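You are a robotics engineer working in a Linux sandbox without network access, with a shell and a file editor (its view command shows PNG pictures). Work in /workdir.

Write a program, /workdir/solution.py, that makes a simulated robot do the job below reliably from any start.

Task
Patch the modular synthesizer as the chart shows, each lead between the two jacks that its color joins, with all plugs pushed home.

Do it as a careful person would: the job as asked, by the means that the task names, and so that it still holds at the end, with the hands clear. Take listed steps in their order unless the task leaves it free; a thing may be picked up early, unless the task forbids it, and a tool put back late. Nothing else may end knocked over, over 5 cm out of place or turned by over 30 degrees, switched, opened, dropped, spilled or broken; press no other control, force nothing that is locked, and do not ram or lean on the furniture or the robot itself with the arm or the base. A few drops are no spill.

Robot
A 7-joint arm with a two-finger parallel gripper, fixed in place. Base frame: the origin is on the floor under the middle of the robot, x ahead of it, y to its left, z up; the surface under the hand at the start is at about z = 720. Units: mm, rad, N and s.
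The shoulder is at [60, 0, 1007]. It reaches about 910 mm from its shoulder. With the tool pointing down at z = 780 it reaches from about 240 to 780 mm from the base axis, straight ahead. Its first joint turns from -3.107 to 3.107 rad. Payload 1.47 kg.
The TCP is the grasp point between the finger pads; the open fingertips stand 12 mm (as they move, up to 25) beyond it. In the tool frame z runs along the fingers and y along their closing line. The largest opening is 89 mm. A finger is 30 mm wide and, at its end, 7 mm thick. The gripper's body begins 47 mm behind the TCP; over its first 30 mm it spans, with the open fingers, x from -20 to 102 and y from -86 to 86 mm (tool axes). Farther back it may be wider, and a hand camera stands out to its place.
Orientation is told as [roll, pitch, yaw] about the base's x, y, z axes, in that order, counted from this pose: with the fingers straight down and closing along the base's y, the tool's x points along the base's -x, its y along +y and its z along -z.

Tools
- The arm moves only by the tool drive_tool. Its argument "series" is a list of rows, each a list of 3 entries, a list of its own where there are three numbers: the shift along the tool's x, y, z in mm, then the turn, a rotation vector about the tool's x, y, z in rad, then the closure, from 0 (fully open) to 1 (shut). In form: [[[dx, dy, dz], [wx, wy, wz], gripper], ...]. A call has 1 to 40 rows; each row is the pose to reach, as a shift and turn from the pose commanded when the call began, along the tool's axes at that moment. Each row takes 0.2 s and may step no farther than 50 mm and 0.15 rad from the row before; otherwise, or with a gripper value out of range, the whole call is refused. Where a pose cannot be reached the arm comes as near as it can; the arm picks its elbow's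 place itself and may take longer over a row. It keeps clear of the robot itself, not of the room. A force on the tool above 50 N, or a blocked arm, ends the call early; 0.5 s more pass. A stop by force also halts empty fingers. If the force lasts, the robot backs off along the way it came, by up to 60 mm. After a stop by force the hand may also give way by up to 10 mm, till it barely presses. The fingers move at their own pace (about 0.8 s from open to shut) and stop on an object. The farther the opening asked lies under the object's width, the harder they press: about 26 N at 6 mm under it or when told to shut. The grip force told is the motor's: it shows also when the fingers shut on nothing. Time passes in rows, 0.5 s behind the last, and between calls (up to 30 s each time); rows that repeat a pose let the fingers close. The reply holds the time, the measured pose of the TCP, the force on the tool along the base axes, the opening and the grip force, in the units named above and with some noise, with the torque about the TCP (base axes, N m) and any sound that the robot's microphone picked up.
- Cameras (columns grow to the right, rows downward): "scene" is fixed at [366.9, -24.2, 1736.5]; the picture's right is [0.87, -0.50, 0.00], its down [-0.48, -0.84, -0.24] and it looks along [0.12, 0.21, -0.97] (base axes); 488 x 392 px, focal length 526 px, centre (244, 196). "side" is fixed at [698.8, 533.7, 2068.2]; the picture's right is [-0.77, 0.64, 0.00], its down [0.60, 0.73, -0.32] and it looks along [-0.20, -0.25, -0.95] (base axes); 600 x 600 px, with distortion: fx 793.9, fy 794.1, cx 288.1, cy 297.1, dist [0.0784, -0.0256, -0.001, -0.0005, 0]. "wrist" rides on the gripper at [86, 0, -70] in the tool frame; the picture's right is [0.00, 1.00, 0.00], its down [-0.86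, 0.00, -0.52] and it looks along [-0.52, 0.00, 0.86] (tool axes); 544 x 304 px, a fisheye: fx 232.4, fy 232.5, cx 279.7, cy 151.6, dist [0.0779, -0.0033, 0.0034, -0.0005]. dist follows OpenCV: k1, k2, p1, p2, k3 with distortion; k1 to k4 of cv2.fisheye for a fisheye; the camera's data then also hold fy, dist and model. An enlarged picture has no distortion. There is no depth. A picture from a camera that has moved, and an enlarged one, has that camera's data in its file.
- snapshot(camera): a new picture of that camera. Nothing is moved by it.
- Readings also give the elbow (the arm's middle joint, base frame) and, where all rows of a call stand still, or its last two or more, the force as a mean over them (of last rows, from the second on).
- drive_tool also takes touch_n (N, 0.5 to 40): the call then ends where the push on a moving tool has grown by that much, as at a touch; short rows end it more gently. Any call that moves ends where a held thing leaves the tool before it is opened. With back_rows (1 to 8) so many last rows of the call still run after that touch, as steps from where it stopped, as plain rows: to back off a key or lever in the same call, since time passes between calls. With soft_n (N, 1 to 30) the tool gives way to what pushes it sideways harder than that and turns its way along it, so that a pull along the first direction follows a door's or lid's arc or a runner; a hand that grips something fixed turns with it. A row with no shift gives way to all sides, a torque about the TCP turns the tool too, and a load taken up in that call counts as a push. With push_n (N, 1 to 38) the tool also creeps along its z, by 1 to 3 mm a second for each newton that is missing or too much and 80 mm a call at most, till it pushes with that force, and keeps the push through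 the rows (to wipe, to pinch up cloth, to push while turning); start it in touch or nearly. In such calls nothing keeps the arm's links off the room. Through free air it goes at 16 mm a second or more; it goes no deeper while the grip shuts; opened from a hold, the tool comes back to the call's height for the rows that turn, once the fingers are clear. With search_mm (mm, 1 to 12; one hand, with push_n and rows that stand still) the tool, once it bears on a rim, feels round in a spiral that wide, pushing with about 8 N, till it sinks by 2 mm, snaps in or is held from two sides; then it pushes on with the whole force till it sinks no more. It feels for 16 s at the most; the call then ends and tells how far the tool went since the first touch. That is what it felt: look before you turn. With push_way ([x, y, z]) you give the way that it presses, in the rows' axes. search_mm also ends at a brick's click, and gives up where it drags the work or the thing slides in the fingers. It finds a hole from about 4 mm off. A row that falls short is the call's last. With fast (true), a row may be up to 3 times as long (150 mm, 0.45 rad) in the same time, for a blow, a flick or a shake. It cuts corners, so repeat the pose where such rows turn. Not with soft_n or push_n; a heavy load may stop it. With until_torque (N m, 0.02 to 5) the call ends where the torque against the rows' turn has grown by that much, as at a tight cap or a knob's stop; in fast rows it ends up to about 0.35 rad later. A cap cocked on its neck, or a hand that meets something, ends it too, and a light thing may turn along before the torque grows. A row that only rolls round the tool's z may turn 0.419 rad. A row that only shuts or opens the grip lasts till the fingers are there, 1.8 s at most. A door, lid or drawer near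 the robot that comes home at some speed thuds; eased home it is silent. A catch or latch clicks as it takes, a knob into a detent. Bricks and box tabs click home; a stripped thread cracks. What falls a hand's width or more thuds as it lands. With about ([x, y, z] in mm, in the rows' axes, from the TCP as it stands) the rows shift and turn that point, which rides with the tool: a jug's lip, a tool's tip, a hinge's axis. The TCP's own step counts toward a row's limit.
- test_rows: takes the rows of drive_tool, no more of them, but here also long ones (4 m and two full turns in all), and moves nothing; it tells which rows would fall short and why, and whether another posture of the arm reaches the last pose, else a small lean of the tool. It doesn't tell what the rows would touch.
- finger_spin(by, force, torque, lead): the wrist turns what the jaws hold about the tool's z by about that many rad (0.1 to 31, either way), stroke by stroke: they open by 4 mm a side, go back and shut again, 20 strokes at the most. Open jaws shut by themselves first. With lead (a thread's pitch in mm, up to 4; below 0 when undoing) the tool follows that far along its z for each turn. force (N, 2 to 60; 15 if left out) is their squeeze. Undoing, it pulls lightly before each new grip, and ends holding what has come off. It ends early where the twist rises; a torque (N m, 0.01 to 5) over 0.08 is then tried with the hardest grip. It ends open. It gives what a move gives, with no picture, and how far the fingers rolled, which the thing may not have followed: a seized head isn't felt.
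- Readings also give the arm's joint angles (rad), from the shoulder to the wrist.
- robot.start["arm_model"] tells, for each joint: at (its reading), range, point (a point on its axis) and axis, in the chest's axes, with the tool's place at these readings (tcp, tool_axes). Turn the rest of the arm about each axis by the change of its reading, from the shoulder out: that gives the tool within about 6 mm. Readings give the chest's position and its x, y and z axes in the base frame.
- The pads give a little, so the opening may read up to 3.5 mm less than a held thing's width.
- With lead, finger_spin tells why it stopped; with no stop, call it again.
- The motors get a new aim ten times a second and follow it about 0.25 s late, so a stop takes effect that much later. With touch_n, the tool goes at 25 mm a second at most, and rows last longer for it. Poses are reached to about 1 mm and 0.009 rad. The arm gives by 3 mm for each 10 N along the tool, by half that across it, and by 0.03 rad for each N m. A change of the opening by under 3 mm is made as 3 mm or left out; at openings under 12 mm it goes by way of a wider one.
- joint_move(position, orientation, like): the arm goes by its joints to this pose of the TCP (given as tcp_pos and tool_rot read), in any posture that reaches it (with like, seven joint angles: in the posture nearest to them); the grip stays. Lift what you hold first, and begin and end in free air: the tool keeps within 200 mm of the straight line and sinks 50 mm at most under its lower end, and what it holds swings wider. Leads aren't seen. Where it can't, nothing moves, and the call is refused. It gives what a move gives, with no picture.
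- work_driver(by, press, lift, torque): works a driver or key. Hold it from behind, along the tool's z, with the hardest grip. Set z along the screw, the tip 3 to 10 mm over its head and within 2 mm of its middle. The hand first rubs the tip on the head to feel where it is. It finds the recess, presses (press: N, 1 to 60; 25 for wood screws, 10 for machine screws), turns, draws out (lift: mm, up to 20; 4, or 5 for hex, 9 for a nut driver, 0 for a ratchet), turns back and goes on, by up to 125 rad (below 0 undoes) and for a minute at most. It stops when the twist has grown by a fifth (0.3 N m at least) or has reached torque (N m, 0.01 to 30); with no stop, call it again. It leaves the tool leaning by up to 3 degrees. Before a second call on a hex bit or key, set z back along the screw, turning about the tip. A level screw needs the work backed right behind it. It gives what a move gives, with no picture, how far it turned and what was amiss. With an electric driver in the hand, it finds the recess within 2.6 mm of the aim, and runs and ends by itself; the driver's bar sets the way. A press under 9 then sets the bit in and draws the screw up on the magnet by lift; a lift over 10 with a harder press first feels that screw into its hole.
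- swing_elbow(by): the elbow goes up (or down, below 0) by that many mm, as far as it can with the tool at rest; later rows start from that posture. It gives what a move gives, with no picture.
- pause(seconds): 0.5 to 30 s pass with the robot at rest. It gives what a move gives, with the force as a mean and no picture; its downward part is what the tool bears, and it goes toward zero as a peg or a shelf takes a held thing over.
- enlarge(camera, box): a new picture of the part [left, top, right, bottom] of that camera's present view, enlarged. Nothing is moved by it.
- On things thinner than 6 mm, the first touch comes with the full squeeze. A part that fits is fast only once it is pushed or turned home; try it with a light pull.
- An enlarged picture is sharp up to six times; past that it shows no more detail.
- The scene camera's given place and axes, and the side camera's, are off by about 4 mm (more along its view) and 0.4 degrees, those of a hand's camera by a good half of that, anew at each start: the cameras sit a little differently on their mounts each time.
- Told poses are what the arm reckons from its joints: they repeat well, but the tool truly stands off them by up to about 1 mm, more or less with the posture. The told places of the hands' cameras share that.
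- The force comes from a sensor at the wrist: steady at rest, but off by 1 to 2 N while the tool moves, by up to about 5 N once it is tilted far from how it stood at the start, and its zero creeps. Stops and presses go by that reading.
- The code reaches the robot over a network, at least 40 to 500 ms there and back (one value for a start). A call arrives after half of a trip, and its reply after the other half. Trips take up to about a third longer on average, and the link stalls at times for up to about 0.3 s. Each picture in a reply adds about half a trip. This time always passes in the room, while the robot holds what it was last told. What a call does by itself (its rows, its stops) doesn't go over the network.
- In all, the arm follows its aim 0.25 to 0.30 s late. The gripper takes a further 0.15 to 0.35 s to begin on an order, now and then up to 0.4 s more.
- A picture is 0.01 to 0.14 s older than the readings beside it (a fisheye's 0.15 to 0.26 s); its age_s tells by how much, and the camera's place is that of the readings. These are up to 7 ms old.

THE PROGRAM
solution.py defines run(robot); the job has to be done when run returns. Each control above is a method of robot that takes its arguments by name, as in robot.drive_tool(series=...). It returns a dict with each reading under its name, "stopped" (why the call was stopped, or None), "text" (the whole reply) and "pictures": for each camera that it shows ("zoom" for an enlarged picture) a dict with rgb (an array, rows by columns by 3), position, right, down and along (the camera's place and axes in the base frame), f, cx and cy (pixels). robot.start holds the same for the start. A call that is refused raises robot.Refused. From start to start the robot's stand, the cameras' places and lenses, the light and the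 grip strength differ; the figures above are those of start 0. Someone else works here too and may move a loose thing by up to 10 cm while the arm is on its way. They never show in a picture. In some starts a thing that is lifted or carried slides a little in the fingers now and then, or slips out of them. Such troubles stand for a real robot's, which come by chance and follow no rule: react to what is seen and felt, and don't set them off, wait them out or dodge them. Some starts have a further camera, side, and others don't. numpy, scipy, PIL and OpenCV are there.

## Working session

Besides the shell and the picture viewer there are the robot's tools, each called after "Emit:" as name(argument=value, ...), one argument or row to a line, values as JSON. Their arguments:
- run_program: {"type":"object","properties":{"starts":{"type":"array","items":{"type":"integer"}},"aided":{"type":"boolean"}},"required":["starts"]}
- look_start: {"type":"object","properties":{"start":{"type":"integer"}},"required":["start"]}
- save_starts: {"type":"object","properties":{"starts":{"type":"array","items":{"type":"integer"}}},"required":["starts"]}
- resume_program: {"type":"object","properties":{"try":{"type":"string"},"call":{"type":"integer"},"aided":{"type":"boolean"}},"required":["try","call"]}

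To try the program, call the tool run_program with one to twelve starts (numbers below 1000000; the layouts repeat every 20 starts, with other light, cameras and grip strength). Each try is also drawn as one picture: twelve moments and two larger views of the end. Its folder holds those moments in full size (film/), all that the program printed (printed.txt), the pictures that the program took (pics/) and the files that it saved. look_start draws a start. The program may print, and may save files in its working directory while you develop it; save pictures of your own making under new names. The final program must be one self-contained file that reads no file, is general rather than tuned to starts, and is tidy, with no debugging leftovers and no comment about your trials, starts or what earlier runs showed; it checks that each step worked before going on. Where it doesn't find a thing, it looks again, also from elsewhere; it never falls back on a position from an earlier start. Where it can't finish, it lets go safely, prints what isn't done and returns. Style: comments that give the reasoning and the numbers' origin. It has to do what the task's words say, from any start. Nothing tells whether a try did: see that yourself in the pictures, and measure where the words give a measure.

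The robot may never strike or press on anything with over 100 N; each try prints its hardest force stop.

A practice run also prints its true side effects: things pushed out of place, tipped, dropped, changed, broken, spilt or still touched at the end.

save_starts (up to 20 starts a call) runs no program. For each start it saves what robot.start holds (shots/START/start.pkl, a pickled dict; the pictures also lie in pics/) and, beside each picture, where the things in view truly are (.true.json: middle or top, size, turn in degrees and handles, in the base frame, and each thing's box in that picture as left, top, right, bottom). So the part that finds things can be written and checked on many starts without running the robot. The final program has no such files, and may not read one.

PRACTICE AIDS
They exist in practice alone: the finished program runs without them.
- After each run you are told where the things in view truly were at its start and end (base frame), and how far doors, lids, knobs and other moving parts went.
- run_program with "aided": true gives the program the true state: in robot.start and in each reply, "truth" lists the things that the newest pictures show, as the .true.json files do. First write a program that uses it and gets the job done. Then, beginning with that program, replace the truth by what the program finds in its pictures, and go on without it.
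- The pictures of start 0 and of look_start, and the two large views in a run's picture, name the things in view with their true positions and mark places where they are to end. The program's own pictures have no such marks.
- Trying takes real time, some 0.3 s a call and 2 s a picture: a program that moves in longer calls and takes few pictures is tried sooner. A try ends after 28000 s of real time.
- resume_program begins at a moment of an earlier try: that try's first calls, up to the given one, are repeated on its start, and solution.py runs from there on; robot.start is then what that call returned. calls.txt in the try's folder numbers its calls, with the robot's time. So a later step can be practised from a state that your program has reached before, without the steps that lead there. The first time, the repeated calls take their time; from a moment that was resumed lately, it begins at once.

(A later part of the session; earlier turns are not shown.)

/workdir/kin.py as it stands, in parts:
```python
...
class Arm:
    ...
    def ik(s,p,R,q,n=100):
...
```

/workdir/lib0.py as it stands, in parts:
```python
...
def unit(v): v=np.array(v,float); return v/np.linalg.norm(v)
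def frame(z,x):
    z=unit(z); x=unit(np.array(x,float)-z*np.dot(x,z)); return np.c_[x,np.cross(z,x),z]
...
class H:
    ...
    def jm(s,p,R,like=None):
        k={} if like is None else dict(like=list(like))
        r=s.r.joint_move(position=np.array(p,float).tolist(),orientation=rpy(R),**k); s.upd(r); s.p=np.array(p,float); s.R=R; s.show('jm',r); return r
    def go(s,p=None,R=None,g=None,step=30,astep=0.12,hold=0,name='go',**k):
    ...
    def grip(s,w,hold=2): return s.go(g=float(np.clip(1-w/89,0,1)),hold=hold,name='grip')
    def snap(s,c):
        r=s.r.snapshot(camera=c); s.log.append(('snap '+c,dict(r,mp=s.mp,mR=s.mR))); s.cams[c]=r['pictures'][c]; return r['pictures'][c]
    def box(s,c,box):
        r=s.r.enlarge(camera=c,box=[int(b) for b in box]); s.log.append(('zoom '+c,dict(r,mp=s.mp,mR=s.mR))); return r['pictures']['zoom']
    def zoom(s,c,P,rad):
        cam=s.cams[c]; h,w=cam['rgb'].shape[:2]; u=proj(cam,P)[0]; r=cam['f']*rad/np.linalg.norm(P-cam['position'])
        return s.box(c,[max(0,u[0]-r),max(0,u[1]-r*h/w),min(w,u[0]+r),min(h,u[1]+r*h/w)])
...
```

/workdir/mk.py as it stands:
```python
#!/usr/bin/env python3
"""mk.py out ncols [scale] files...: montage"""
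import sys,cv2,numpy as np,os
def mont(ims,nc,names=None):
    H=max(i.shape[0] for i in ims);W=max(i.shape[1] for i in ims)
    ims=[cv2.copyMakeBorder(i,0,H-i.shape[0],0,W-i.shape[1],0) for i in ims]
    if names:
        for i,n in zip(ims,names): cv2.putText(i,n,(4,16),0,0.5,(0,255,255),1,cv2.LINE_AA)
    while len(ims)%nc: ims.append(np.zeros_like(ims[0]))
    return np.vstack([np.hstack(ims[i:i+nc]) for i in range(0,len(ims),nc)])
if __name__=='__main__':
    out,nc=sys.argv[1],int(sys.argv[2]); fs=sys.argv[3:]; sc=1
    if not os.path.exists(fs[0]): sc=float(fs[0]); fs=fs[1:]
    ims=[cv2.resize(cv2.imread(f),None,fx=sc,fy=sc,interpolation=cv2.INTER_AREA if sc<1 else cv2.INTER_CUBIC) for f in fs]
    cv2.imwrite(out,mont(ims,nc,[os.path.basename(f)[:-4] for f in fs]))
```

```bash
cd /workdir; cat > reach.py <<'E'
from kin import *
from lib0 import frame,X,Y,Z
st=pickle.load(open('shots/0/start.pkl','rb')); A=Arm(st)
rng=np.random.default_rng(0)
def solve(p,R,n=6):
    out=[]
    az=np.arctan2(p[1],p[0]-60)
    for k in range(n):
        q=np.array([az,0.3,0,1.7,0,1.0,0])+rng.normal(size=7)*np.array([.3,.3,.4,.3,.7,.7,1.5])*(k>0)
        q,ok=A.ik(p,R,q,60)
        if ok: return q
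    return None
for C in ([488,276],[523,452],[559,276],[453,311],[417,417]):
    C=np.r_[C,0.]
    print('case',C)
    for name,x,y,a in (('r',-353,-115,-Y),('g',-212,-115,-Y),('b',212,-115,-Y),('y',353,-115,-Y),('w',-100,-114,-X)):
        res=[]
        for phi in (30,45,60,75,90,-90,-75,-60):
            th=np.radians(abs(phi)); z=np.cos(th)*a-np.sin(th)*Z; R=frame(z,np.sign(phi)*a)
            p=C+x*X+y*Y+737*Z-19*z
            res.append(f"{phi}:{'ok' if solve(p,R) is not None else '--'}")
        print('  ',name,*res)
    for x,y in ((-120,-42),(0,-42),(120,2)):
        for el in (0,15,30):
            e=np.radians(el); z=np.cos(e)*Y-np.sin(e)*Z; R=frame(z,Z); p=C+x*X+y*Y+795*Z-19*z
            q=solve(p,R); print('   jack',x,y,el,None if q is None else np.round(q,2))
E
python3 reach.py
```

```text
case [488. 276.   0.]
   r 30:ok 45:ok 60:ok 75:ok 90:ok -90:ok -75:ok -60:ok
   g 30:ok 45:ok 60:ok 75:ok 90:ok -90:ok -75:ok -60:ok
   b 30:-- 45:ok 60:ok 75:ok 90:ok -90:ok -75:ok -60:ok
   y 30:-- 45:-- 60:ok 75:ok 90:ok -90:ok -75:ok -60:ok
   w 30:ok 45:ok 60:ok 75:ok 90:ok -90:ok -75:ok -60:ok
   jack -120 -42 0 None
   jack -120 -42 15 [ 1.9   1.45 -0.85  2.72  0.35 -1.58  1.17]
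   jack -120 -42 30 [ 0.83  0.63  0.02  2.81  0.06 -1.35  0.01]
   jack 0 -42 0 [-0.3   1.34  0.45  2.48 -0.85 -1.63 -0.76]
   jack 0 -42 15 [ 0.12  0.95  0.16  2.63 -0.51 -1.61 -0.33]
   jack 0 -42 30 [-0.2   0.7   0.5   2.77 -0.34 -1.15 -0.44]
   jack 120 2 0 [ 1.04  1.01 -0.82  2.47  2.93  1.89 -2.53]
   jack 120 2 15 [-0.49  1.02  0.47  2.35 -0.83 -1.1  -0.41]
   jack 120 2 30 [-1.06  1.45  1.36  2.5   0.47 -0.67 -1.89]
case [523. 452.   0.]
   r 30:-- 45:-- 60:-- 75:ok 90:ok -90:ok -75:ok -60:--
   g 30:-- 45:-- 60:ok 75:ok 90:ok -90:ok -75:ok -60:ok
   b 30:-- 45:-- 60:ok 75:ok 90:ok -90:ok -75:ok -60:ok
   y 30:-- 45:-- 60:-- 75:ok 90:ok -90:ok -75:ok -60:--
   w 30:ok 45:ok 60:ok 75:ok 90:ok -90:ok -75:ok -60:ok
   jack -120 -42 0 [ 1.5   1.27 -0.42  2.02  0.54 -1.46  0.41]
   jack -120 -42 15 [ 1.59  1.06 -0.52  2.23  0.36 -1.18  0.46]
   jack -120 -42 30 [ 1.64  0.84 -0.62  2.32  0.12 -0.84  0.51]
   jack 0 -42 0 [ 3.02 -1.64 -2.24  2.12 -0.56 -1.39 -1.04]
   jack 0 -42 15 [ 0.72  0.95  0.04  2.25 -0.03 -1.36 -0.04]
   jack 0 -42 30 [ 0.72  0.7   0.05  2.35 -0.01 -0.96 -0.04]
   jack 120 2 0 [ 0.04  1.33  0.49  1.86 -0.57 -1.32 -0.4 ]
   jack 120 2 15 [-0.04  1.12  0.57  2.06 -0.37 -1.05 -0.48]
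   jack 120 2 30 [-0.05  0.91  0.64  2.15 -0.1  -0.73 -0.55]
case [559. 276.   0.]
   r 30:-- 45:ok 60:ok 75:ok 90:ok -90:ok -75:ok -60:ok
   g 30:ok 45:ok 60:ok 75:ok 90:ok -90:ok -75:ok -60:ok
   b 30:-- 45:-- 60:ok 75:ok 90:ok -90:ok -75:ok -60:ok
   y 30:-- 45:-- 60:-- 75:ok 90:ok -90:ok -75:ok -60:--
   w 30:ok 45:ok 60:ok 75:ok 90:ok -90:ok -75:ok -60:ok
   jack -120 -42 0 None
   jack -120 -42 15 [ 0.48  0.94  0.15  2.54 -0.18 -1.61 -0.18]
   jack -120 -42 30 [ 0.41  0.65  0.23  2.67 -0.1  -1.18 -0.18]
   jack 0 -42 0 [-0.56  1.42  0.63  2.33 -0.93 -1.28 -0.78]
   jack 0 -42 15 [-0.75  1.32  0.86  2.54 -0.53 -1.01 -1.03]
   jack 0 -42 30 [-0.78  1.14  1.11  2.61  0.03 -0.83 -1.2 ]
   jack 120 2 0 [ 0.56  0.83 -0.49  2.21  2.6   1.62 -2.75]
   jack 120 2 15 [-1.05  1.64  1.18  2.28 -0.21 -0.48 -1.54]
   jack 120 2 30 [-0.91  1.27  1.23  2.27  0.3  -0.47 -1.59]
case [453. 311.   0.]
   r 30:ok 45:ok 60:ok 75:ok 90:ok -90:ok -75:ok -60:ok
   g 30:ok 45:ok 60:ok 75:ok 90:ok -90:ok -75:ok -60:ok
   b 30:ok 45:ok 60:ok 75:ok 90:ok -90:ok -75:ok -60:ok
   y 30:-- 45:ok 60:ok 75:ok 90:ok -90:ok -75:ok -60:ok
   w 30:ok 45:ok 60:ok 75:ok 90:ok -90:ok -75:ok -60:ok
   jack -120 -42 0 [ 1.9   1.47 -0.58  2.53  0.82 -1.63  0.97]
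   jack -120 -42 15 [ 2.19  1.47 -0.86  2.75  0.44 -1.35  1.26]
   jack -120 -42 30 [ 1.06  0.63  0.02  2.79  0.26 -1.32  0.07]
   jack 0 -42 0 [-0.33  1.48  0.59  2.53 -0.81 -1.63 -0.99]
   jack 0 -42 15 [ 2.46 -1.57 -2.24  2.76 -0.42 -1.33 -1.39]
   jack 0 -42 30 [ 0.54  0.63 -0.02  2.79 -0.24 -1.32 -0.06]
   jack 120 2 0 [-0.89  1.63  0.78  2.36 -1.03 -0.97 -0.98]
   jack 120 2 15 [-0.98  1.51  1.    2.57 -0.43 -0.84 -1.32]
   jack 120 2 30 [-0.92  1.27  1.22  2.6   0.17 -0.78 -1.46]
case [417. 417.   0.]
   r 30:-- 45:-- 60:ok 75:ok 90:ok -90:ok -75:ok -60:ok
   g 30:-- 45:ok 60:ok 75:ok 90:ok -90:ok -75:ok -60:ok
   b 30:ok 45:ok 60:ok 75:ok 90:ok -90:ok -75:ok -60:ok
   y 30:-- 45:ok 60:ok 75:ok 90:ok -90:ok -75:ok -60:ok
   w 30:ok 45:ok 60:ok 75:ok 90:ok -90:ok -75:ok -60:ok
   jack -120 -42 0 [ 2.19  1.46 -0.67  2.33  0.95 -1.22  0.81]
   jack -120 -42 15 [ 2.37  1.36 -0.9   2.55  0.52 -0.97  1.09]
   jack -120 -42 30 [ 2.38  1.17 -1.13  2.61 -0.06 -0.82  1.26]
   jack 0 -42 0 [-1.41 -1.45  2.5   2.4   0.65 -1.63  0.89]
   jack 0 -42 15 [ 1.13  0.94 -0.17  2.54  0.2  -1.6   0.2 ]
   jack 0 -42 30 [ 1.2   0.65 -0.25  2.67  0.11 -1.18  0.19]
   jack 120 2 0 [ 0.76  0.64 -0.2   2.51  2.96  1.6  -3.02]
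   jack 120 2 15 [ 0.17  0.97  0.35  2.41 -0.31 -1.41 -0.35]
   jack 120 2 30 [ 0.09  0.72  0.47  2.52 -0.14 -1.02 -0.36]
```

```bash
cd /workdir; cat > e1.py <<'E'
def body(h):
    C=np.array([488,276,0.])
    p=C+20*Y+1050*Z
    z=unit(Y-0.3*Z)
    h.jm(p,frame(z,Z),like=[0.5,0,0,1.8,0,-0.8,0])
    for w in (89,30,14):
        h.grip(w)
        h.zoom('side',p-70*z,130); 
    h.snap('wrist')
    h.go(R=frame(z,X))
    h.zoom('side',p-70*z,130); h.zoom('side',p-10*z,60); h.zoom('side',p-170*z,260)
    h.go(R=frame(z,Z))
    h.zoom('side',p-10*z,60); h.zoom('side',p-170*z,260)
    h.jm(C-150*Y+1000*Z,frame(-Z,Y))
    h.snap('wrist')
    h.zoom('scene',C+759*Z,190)
    h.zoom('side',C+759*Z,190)
E
cat lib0.py e1.py > solution.py
```

```text
(no output)
```

Emit:
run_program(
  starts=[0],
)

```text
start 0: the program ran to its end; ended at 20 s after 19 calls; force stops 0; side effects: none; picture: runs/004_start0/film.png
truly, at the start (base frame, mm): red patch lead middle [268.0, 522.0, 732.0]; red patch plug middle [154.0, 441.0, 737.0], turned -45.0 degrees; red patch plug middle [186.0, 409.0, 737.0], turned -45.0 degrees; yellow patch lead middle [734.0, 56.0, 732.0]; yellow patch plug middle [621.0, -26.0, 737.0], turned -45.0 degrees; yellow patch plug middle [653.0, -58.0, 737.0], turned -45.0 degrees; green patch lead middle [335.0, 455.0, 732.0]; green patch plug middle [222.0, 374.0, 737.0], turned -45.0 degrees; green patch plug middle [254.0, 342.0, 737.0], turned -45.0 degrees; blue patch lead middle [667.0, 123.0, 732.0]; blue patch plug middle [554.0, 41.0, 737.0], turned -45.0 degrees; blue patch plug middle [586.0, 10.0, 737.0], turned -45.0 degrees; white patch lead middle [415.0, 156.0, 732.0]; white patch plug middle [302.0, 237.0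, 737.0], turned -145.0 degrees; white patch plug middle [334.0, 269.0, 737.0], turned 62.0 degrees; modular synthesizer case middle [488.0, 276.0, 759.0], turned -45.0 degrees
truly, at the end (base frame, mm): red patch lead middle [268.0, 522.0, 732.0]; red patch plug middle [154.0, 441.0, 737.0], turned -45.0 degrees; red patch plug middle [186.0, 409.0, 737.0], turned -45.0 degrees; yellow patch lead middle [734.0, 56.0, 732.0]; yellow patch plug middle [621.0, -26.0, 737.0], turned -45.0 degrees; yellow patch plug middle [653.0, -58.0, 737.0], turned -45.0 degrees; green patch lead middle [335.0, 455.0, 732.0]; green patch plug middle [222.0, 374.0, 737.0], turned -45.0 degrees; green patch plug middle [254.0, 342.0, 737.0], turned -45.0 degrees; blue patch lead middle [667.0, 123.0, 732.0]; blue patch plug middle [554.0, 41.0, 737.0], turned -45.0 degrees; blue patch plug middle [586.0, 10.0, 737.0], turned -45.0 degrees; white patch lead middle [415.0, 156.0, 732.0]; white patch plug middle [302.0, 237.0, 737.0], turned -145.0 degrees; white patch plug middle [334.0, 269.0, 737.0], turned 62.0 degrees; modular synthesizer case middle [488.0, 276.0, 759.0], turned -45.0 degrees
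[1] jm: t=4.0 p=[502.3, 289.7, 1049.7] rot=[0.005, 1.278, -2.351] F=[0.4, 0.1, -0.1] T=[0.0, 0.01, 0.03] w=88.9 gf=0.1 q=[0.169, -0.026, 0.141, 2.606, -0.658, -0.801, 0.349] stop=None {}
[2] grip: t=5.2 p=[502.1, 290.3, 1049.7] rot=[0.007, 1.278, -2.347] F=[0.3, 0.2, -0.2] T=[0.02, 0.0, 0.02] w=88.9 gf=0.1 q=[0.169, -0.024, 0.143, 2.604, -0.658, -0.799, 0.347] stop=None {'mean force': [0.25, 0.22, -0.21]}
[4] grip: t=7.5 p=[502.1, 290.3, 1049.7] rot=[0.007, 1.278, -2.347] F=[0.2, 0.1, -0.3] T=[0.03, -0.01, 0.02] w=30.4 gf=0.1 q=[0.169, -0.024, 0.143, 2.604, -0.658, -0.799, 0.349] stop=None {'mean force': [0.25, 0.18, -0.25]}
[6] grip: t=9.2 p=[502.1, 290.3, 1049.7] rot=[0.007, 1.278, -2.347] F=[0.4, 0.1, -0.2] T=[0.02, 0.0, 0.03] w=14.4 gf=0.1 q=[0.169, -0.024, 0.143, 2.604, -0.658, -0.799, 0.349] stop=None {'mean force': [0.25, 0.17, -0.2]}
[9] go: t=12.8 p=[502.0, 290.4, 1049.7] rot=[-1.281, -0.002, 2.356] F=[0.8, 0.0, -0.4] T=[0.04, 0.0, 0.09] w=14.4 gf=0.0 q=[0.195, -0.023, 0.117, 2.606, -0.653, -0.805, 1.918] stop=None {}
[13] go: t=16.4 p=[501.9, 290.3, 1050.0] rot=[0.009, 1.276, -2.351] F=[0.6, 0.1, -0.7] T=[0.06, -0.04, 0.05] w=14.4 gf=0.1 q=[0.171, -0.03, 0.145, 2.608, -0.649, -0.794, 0.346] stop=None {}
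[16] jm: t=19.6 p=[382.1, 170.0, 1000.2] rot=[0.004, -0.002, -2.354] F=[0.3, 0.0, -0.5] T=[0.0, 0.06, 0.0] w=14.4 gf=0.1 q=[0.48, -0.377, 0.007, 2.318, -0.002, 1.201, -0.3] stop=None {}
```

```bash
cd /workdir; ls runs/004_start0/pics/*.png | tail -n +4 | xargs python3 mk.py v/a.png 4 0.8
```

```text
(no output)
```

View /workdir/v/a.png

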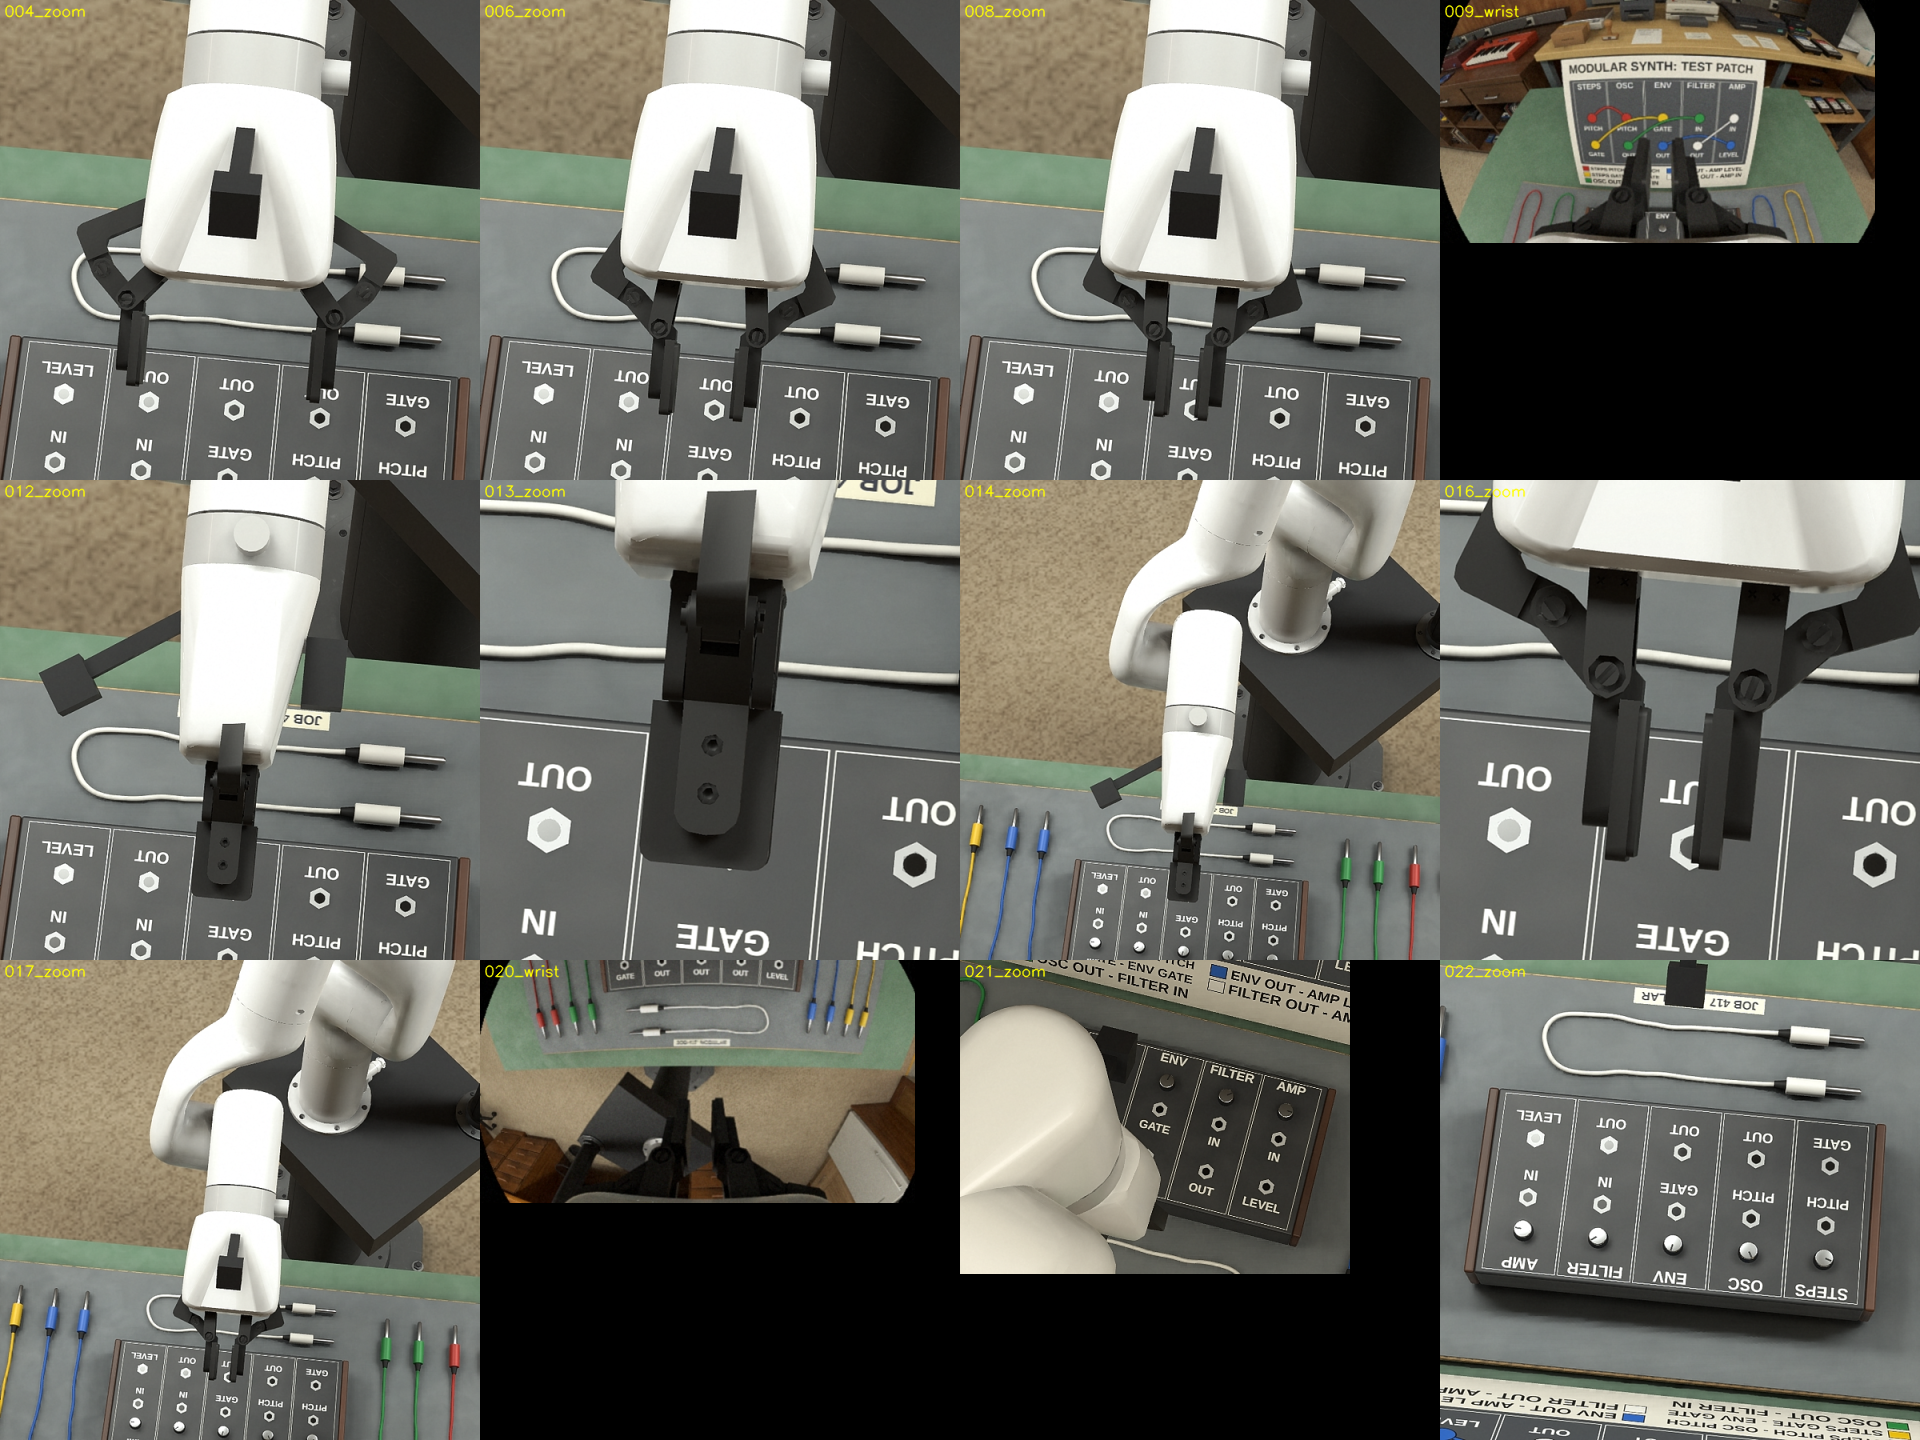

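```bash
cd /workdir; cat > e1.py <<'E'
def body(h):
    C=np.array([488,276,0.])
    P=lambda x,y,z: C+x*X+y*Y+z*Z
    R=frame(-Z,-Y)
    h.grip(14)
    h.jm(P(-270,-170,800),R,like=[0.9,0.3,0,2.0,0,1.0,-2.9])
    h.go(P(-270,-170,765))
    h.go(P(-270,-170,745),touch_n=3,step=2)
    h.go(P(-270,-170,790))
    h.grip(30)
    h.go(P(-212,-108,790))
    h.snap('wrist')
    h.go(P(-212,-108,756.5),hold=1)
    h.zoom('side',P(-212,-111,740),90)
    h.grip(0)
    h.snap('wrist');h.box('wrist',[200,60,360,220])
    h.zoom('side',P(-212,-111,740),90)
    h.go(P(-212,-108,860),hold=1)
    h.zoom('side',P(-212,-60,800),200)
    h.box('wrist',[200,60,360,220])
    h.go(P(-212,-108,950),hold=1)
    h.zoom('side',P(-212,-60,830),250)
    h.go(P(0,0,900),hold=1)
    h.zoom('side',P(-112,-60,830),280)
    h.snap('scene')
E
cat lib0.py e1.py > solution.py; cat > last.sh <<'E'
#!/bin/bash
# last.sh ncols scale [run]: montage of the program's pictures
d=${3:-$(ls -d runs/* | tail -1)}
ls $d/pics/*.png | grep -v /000_ | xargs python3 mk.py v/a.png $1 $2
E
chmod +x last.sh
```

```text
(no output)
```

Emit:
run_program(
  starts=[6],
)

```text
start 6: the program ran to its end; ended at 27 s after 22 calls; force stops 0; side effects: ps green lead b is still touched; picture: runs/005_start6/film.png
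truly, at the start (base frame, mm): red patch lead middle [268.0, 522.0, 732.0]; red patch plug middle [155.0, 441.0, 737.0], turned -45.0 degrees; red patch plug middle [186.0, 409.0, 737.0], turned -45.0 degrees; yellow patch lead middle [734.0, 55.0, 732.0]; yellow patch plug middle [621.0, -26.0, 737.0], turned -45.0 degrees; yellow patch plug middle [653.0, -58.0, 737.0], turned -45.0 degrees; green patch lead middle [335.0, 455.0, 732.0]; green patch plug middle [222.0, 374.0, 737.0], turned -45.0 degrees; green patch plug middle [254.0, 342.0, 737.0], turned -45.0 degrees; blue patch lead middle [667.0, 122.0, 732.0]; blue patch plug middle [554.0, 41.0, 737.0], turned -45.0 degrees; blue patch plug middle [586.0, 10.0, 737.0], turned -45.0 degrees; white patch lead middle [415.0, 156.0, 732.0]; white patch plug middle [302.0, 237.0, 737.0], turned -145.0 degrees; white patch plug middle [334.0, 269.0, 737.0], turned 62.0 degrees; modular synthesizer case middle [488.0, 276.0, 759.0], turned -45.0 degrees
truly, at the end (base frame, mm): red patch lead middle [268.0, 522.0, 732.0]; red patch plug middle [155.0, 441.0, 737.0], turned -45.0 degrees; red patch plug middle [186.0, 409.0, 737.0], turned -45.0 degrees; yellow patch lead middle [734.0, 55.0, 732.0]; yellow patch plug middle [621.0, -26.0, 737.0], turned -45.0 degrees; yellow patch plug middle [653.0, -58.0, 737.0], turned -45.0 degrees; green patch lead middle [423.0, 392.0, 783.0]; green patch plug middle [221.0, 375.0, 737.0], turned -71.0 degrees; green patch plug middle [481.0, 268.0, 879.0], turned -45.0 degrees; blue patch lead middle [667.0, 122.0, 732.0]; blue patch plug middle [554.0, 41.0, 737.0], turned -45.0 degrees; blue patch plug middle [586.0, 9.0, 737.0], turned -45.0 degrees; white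 patch lead middle [415.0, 156.0, 732.0]; white patch plug middle [302.0, 237.0, 737.0], turned -146.0 degrees; white patch plug middle [334.0, 269.0, 737.0], turned 55.0 degrees; modular synthesizer case middle [488.0, 276.0, 759.0], turned -45.0 degrees
12, 1.925, 0.002, 1.405, -1.981] stop=None {'mean force': [0.1, -0.02, -0.01]}
[2] jm: t=4.1 p=[176.7, 346.9, 799.6] rot=[-0.005, 0.002, 0.784] F=[0.0, 0.0, 0.3] T=[0.0, 0.0, 0.01] w=14.5 gf=0.0 q=[1.189, -0.014, 0.059, 2.616, -0.007, 0.545, -2.672] stop=None {}
[3] go: t=5.3 p=[176.7, 346.7, 764.4] rot=[-0.005, 0.003, 0.782] F=[-0.1, 0.1, 0.0] T=[0.0, -0.01, 0.0] w=14.5 gf=0.1 q=[1.182, 0.099, 0.063, 2.625, -0.024, 0.422, -2.658] stop=None {}
[4] go: t=7.5 p=[176.6, 346.7, 755.4] rot=[-0.005, 0.002, 0.782] F=[0.1, 0.0, 1.1] T=[-0.02, 0.03, 0.0] w=14.5 gf=0.1 q=[1.178, 0.131, 0.065, 2.625, -0.031, 0.389, -2.651] stop=stopped in row 7: the force on the tool changed by as much as was asked; the commanded pose now lies on the row's line, as far along as the tool got {'stopped in row 7': "the force on the tool changed by as much as was asked; the commanded pose now lies on the row's line, as far along as the tool got"}
[5] go: t=8.8 p=[176.8, 346.1, 790.2] rot=[-0.003, 0.0, 0.782] F=[-0.1, 0.0, 0.0] T=[-0.01, -0.02, 0.01] w=14.5 gf=0.1 q=[1.168, 0.012, 0.079, 2.623, -0.009, 0.508, -2.669] stop=None {}
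[6] grip: t=10.6 p=[177.2, 346.1, 790.0] rot=[-0.002, 0.002, 0.784] F=[-0.2, 0.2, -0.1] T=[-0.03, -0.02, 0.01] w=30.4 gf=0.0 q=[1.166, 0.014, 0.077, 2.623, -0.002, 0.508, -2.679] stop=None {'mean force': [-0.05, 0.08, 0.05]}
[7] go: t=12.1 p=[262.2, 350.1, 789.8] rot=[0.0, 0.004, 0.784] F=[0.1, -0.2, -0.1] T=[0.01, 0.01, 0.0] w=30.4 gf=0.1 q=[1.044, 0.12, 0.003, 2.484, 0.002, 0.541, -2.88] stop=None {}
[9] go: t=14.0 p=[262.1, 349.3, 755.6] rot=[-0.002, 0.002, 0.784] F=[0.1, 0.0, 0.2] T=[0.01, 0.02, 0.01] w=30.4 gf=0.1 q=[1.035, 0.218, 0.01, 2.492, -0.007, 0.433, -2.875] stop=None {}
[11] grip: t=16.7 p=[262.1, 349.4, 756.0] rot=[-0.002, 0.002, 0.784] F=[0.2, 0.1, 0.1] T=[0.01, 0.04, 0.02] w=13.6 gf=27.8 q=[1.037, 0.216, 0.01, 2.492, -0.007, 0.433, -2.875] stop=None {'mean force': [0.03, 0.15, 0.13]}
[15] go: t=20.0 p=[262.0, 349.5, 860.0] rot=[-0.002, 0.002, 0.784] F=[0.0, 0.2, -0.1] T=[-0.03, -0.01, 0.01] w=13.6 gf=27.6 q=[1.014, -0.054, 0.033, 2.436, 0.002, 0.761, -2.88] stop=None {}
[18] go: t=22.7 p=[262.2, 349.1, 950.1] rot=[-0.002, 0.002, 0.784] F=[0.1, 0.0, -0.3] T=[0.01, 0.02, 0.01] w=13.6 gf=28.1 q=[1.005, -0.199, 0.038, 2.304, 0.009, 1.038, -2.885] stop=None {}
[20] go: t=26.2 p=[489.6, 276.3, 898.9] rot=[-0.002, -0.004, 0.785] F=[-0.1, -0.1, -0.4] T=[0.02, 0.01, 0.02] w=13.6 gf=27.5 q=[2.576, -0.606, -1.822, 1.953, -0.663, 1.115, -2.894] stop=None {}
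```

```bash
cd /workdir; ./last.sh 4 0.8
```

```text
(no output)
```

View /workdir/v/a.png

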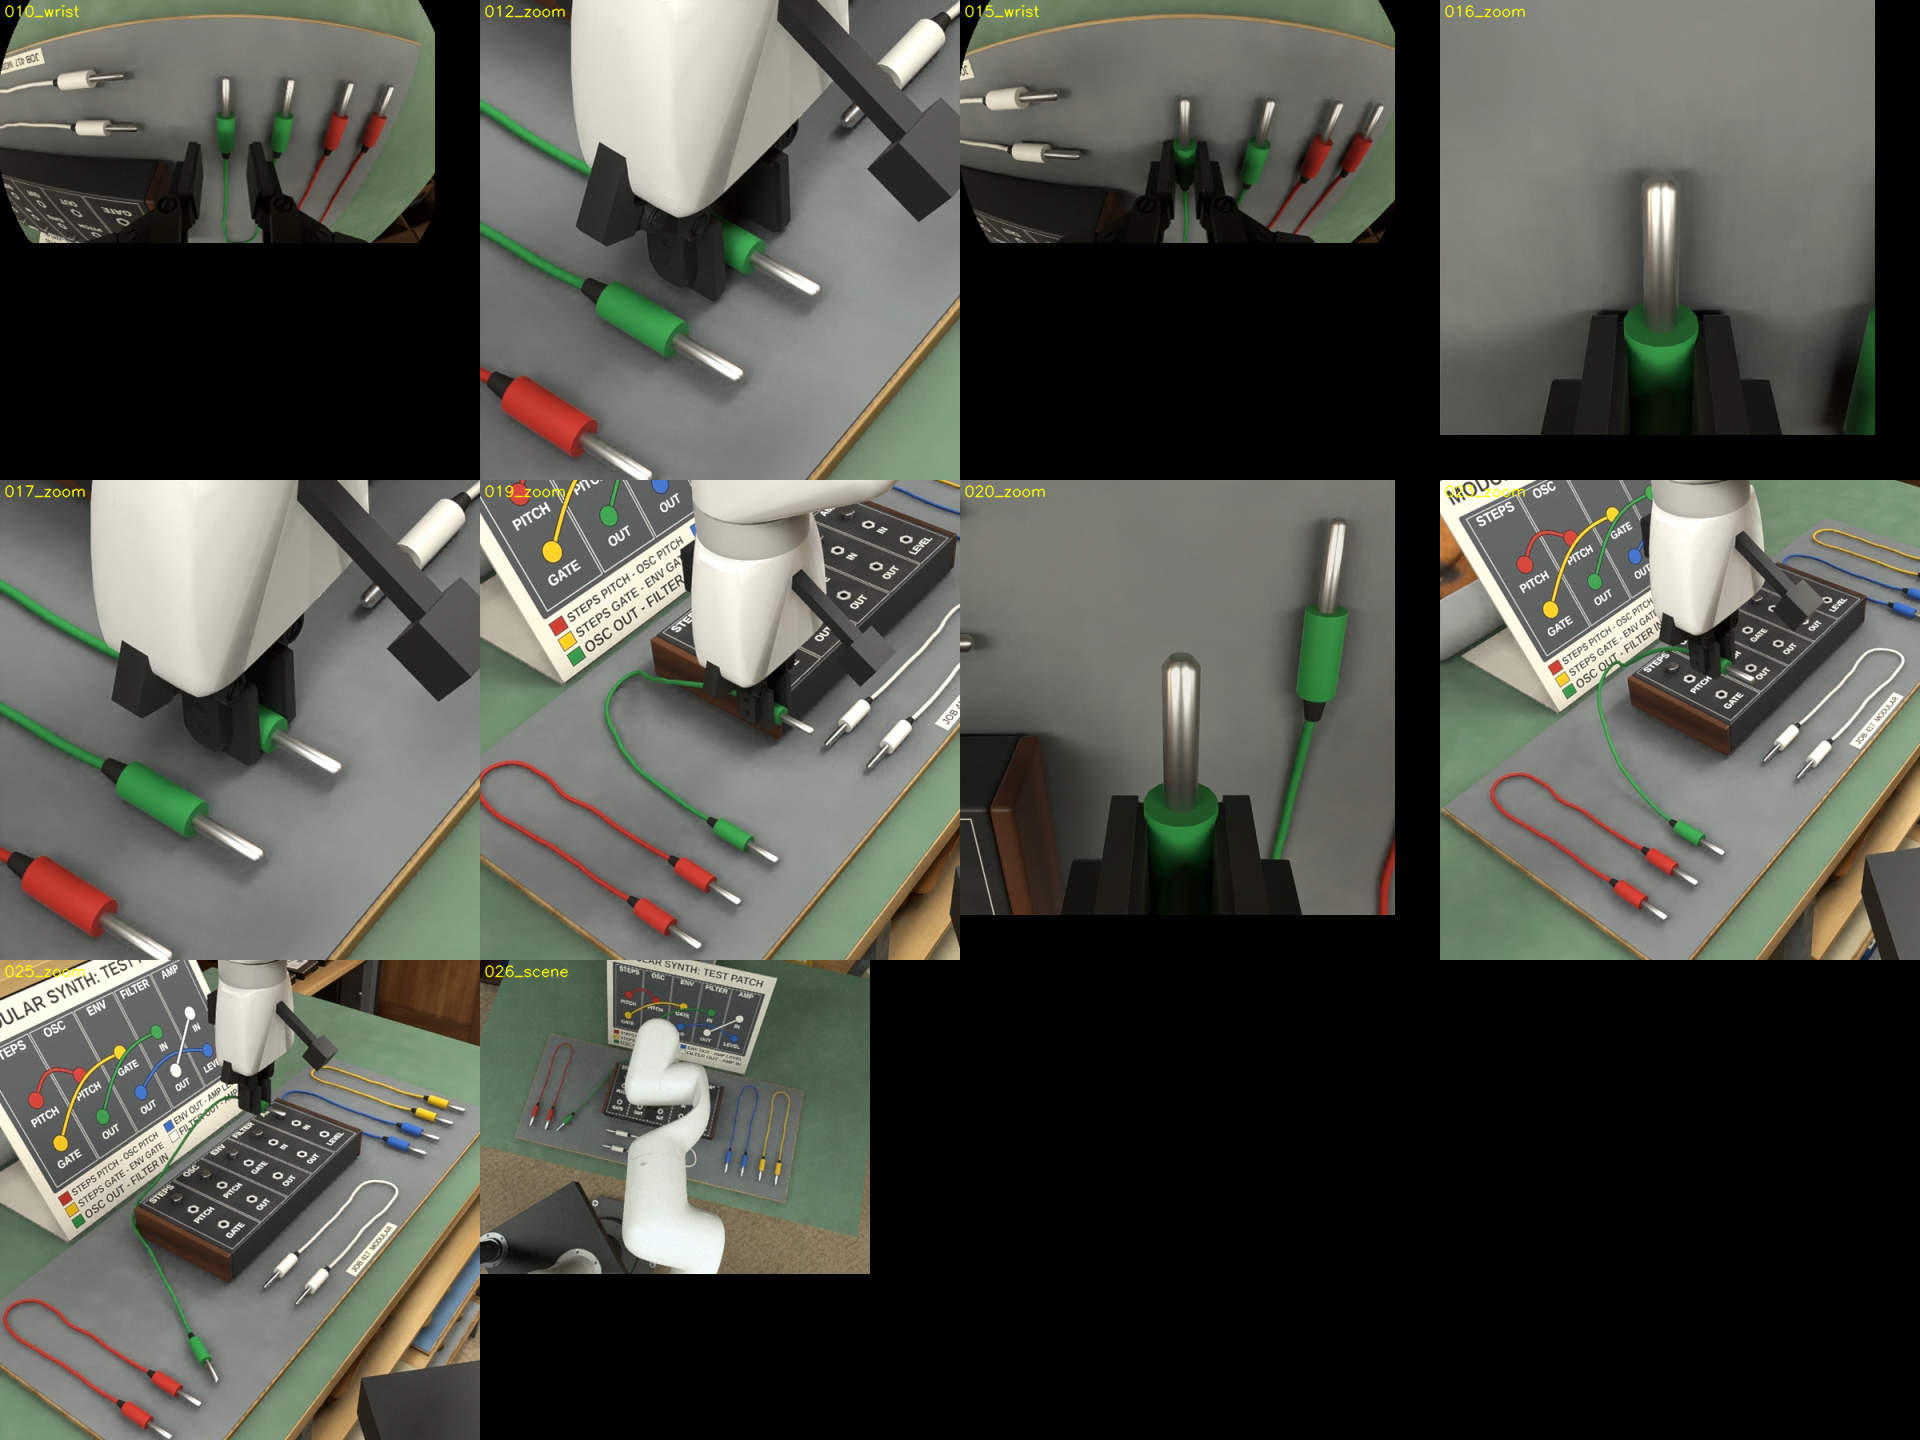

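```bash
cd /workdir; cat > e1.py <<'E'
def body(h):
    C=np.array([488,276,0.])
    P=lambda x,y,z: C+x*X+y*Y+z*Z
    R=frame(-Z,-Y)
    h.jm(P(-100,60,900),R,like=[0.9,0.3,0,2.0,0,1.0,-2.9])
    h.snap('wrist'); h.box('wrist',[190,10,370,190])
    h.go(P(-100,40,850),hold=1)
    h.snap('wrist'); h.box('wrist',[190,10,370,190])
    h.go(P(-100,40,900),hold=1)
    R=frame(-Z,Y)
    h.jm(P(0,-10,920),R,like=[0.5,0.3,0,2.0,0,1.0,0])
    h.snap('wrist'); h.box('wrist',[150,0,410,260])
    h.jm(P(0,-100,900),frame(unit(Y-Z),Z))
    h.snap('wrist'); h.box('wrist',[150,0,410,260])
    h.zoom('side',P(-150,-20,760),90)
    h.zoom('side',P(0,200,860),260)
E
cat lib0.py e1.py > solution.py
```

```text
(no output)
```

Emit:
run_program(
  starts=[6],
)

```text
start 6: the program ran to its end; ended at 17 s after 15 calls; force stops 0; side effects: none; picture: runs/006_start6/film.png
truly, at the start (base frame, mm): red patch lead middle [268.0, 522.0, 732.0]; red patch plug middle [155.0, 441.0, 737.0], turned -45.0 degrees; red patch plug middle [186.0, 409.0, 737.0], turned -45.0 degrees; yellow patch lead middle [734.0, 55.0, 732.0]; yellow patch plug middle [621.0, -26.0, 737.0], turned -45.0 degrees; yellow patch plug middle [653.0, -58.0, 737.0], turned -45.0 degrees; green patch lead middle [335.0, 455.0, 732.0]; green patch plug middle [222.0, 374.0, 737.0], turned -45.0 degrees; green patch plug middle [254.0, 342.0, 737.0], turned -45.0 degrees; blue patch lead middle [667.0, 122.0, 732.0]; blue patch plug middle [554.0, 41.0, 737.0], turned -45.0 degrees; blue patch plug middle [586.0, 10.0, 737.0], turned -45.0 degrees; white patch lead middle [415.0, 156.0, 732.0]; white patch plug middle [302.0, 237.0, 737.0], turned -145.0 degrees; white patch plug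 middle [334.0, 269.0, 737.0], turned 62.0 degrees; modular synthesizer case middle [488.0, 276.0, 759.0], turned -45.0 degrees
truly, at the end (base frame, mm): red patch lead middle [268.0, 522.0, 732.0]; red patch plug middle [155.0, 441.0, 737.0], turned -45.0 degrees; red patch plug middle [186.0, 409.0, 737.0], turned -45.0 degrees; yellow patch lead middle [734.0, 55.0, 732.0]; yellow patch plug middle [621.0, -26.0, 737.0], turned -45.0 degrees; yellow patch plug middle [653.0, -58.0, 737.0], turned -45.0 degrees; green patch lead middle [335.0, 455.0, 732.0]; green patch plug middle [222.0, 374.0, 737.0], turned -45.0 degrees; green patch plug middle [254.0, 342.0, 737.0], turned -45.0 degrees; blue patch lead middle [667.0, 122.0, 732.0]; blue patch plug middle [554.0, 41.0, 737.0], turned -45.0 degrees; blue patch plug middle [586.0, 10.0, 737.0], turned -45.0 degrees; white patch lead middle [415.0, 156.0, 732.0]; white patch plug middle [302.0, 237.0, 737.0], turned -145.0 degrees; white patch plug middle [334.0, 269.0, 737.0], turned 62.0 degrees; modular synthesizer case middle [488.0, 276.0, 759.0], turned -45.0 degrees
[1] jm: t=2.3 p=[459.9, 388.9, 899.6] rot=[0.0, 0.002, 0.785] F=[-0.3, -0.1, -0.2] T=[0.01, -0.04, 0.01] w=88.7 gf=0.1 q=[0.469, 0.374, 0.346, 1.777, -0.147, 1.018, -3.056] stop=None {}
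[4] go: t=4.7 p=[445.5, 374.9, 849.8] rot=[0.0, 0.0, 0.784] F=[0.2, 0.1, -0.1] T=[-0.01, 0.03, 0.0] w=88.7 gf=0.0 q=[0.457, 0.38, 0.344, 1.923, -0.166, 0.864, -3.04] stop=None {}
[7] go: t=7.1 p=[445.0, 375.2, 900.2] rot=[0.0, 0.0, 0.784] F=[0.0, 0.1, -0.3] T=[-0.01, 0.0, 0.0] w=88.7 gf=0.0 q=[0.44, 0.307, 0.367, 1.869, -0.131, 0.986, -3.063] stop=None {}
[8] jm: t=11.4 p=[480.7, 269.7, 920.2] rot=[0.0, 0.002, -2.354] F=[0.1, -0.1, -0.1] T=[0.01, 0.02, 0.01] w=88.7 gf=0.0 q=[0.485, 0.145, 0.089, 2.005, -0.016, 0.99, -0.206] stop=None {}
[11] jm: t=15.1 p=[416.7, 205.4, 900.4] rot=[-0.002, 0.787, -2.358] F=[-0.4, -0.3, 0.0] T=[0.03, -0.07, 0.0] w=88.7 gf=0.0 q=[-0.131, -0.131, 0.211, 2.81, -1.222, -0.534, 0.648] stop=None {}
```

```bash
cd /workdir; ./last.sh 4 0.8
```

```text
(no output)
```

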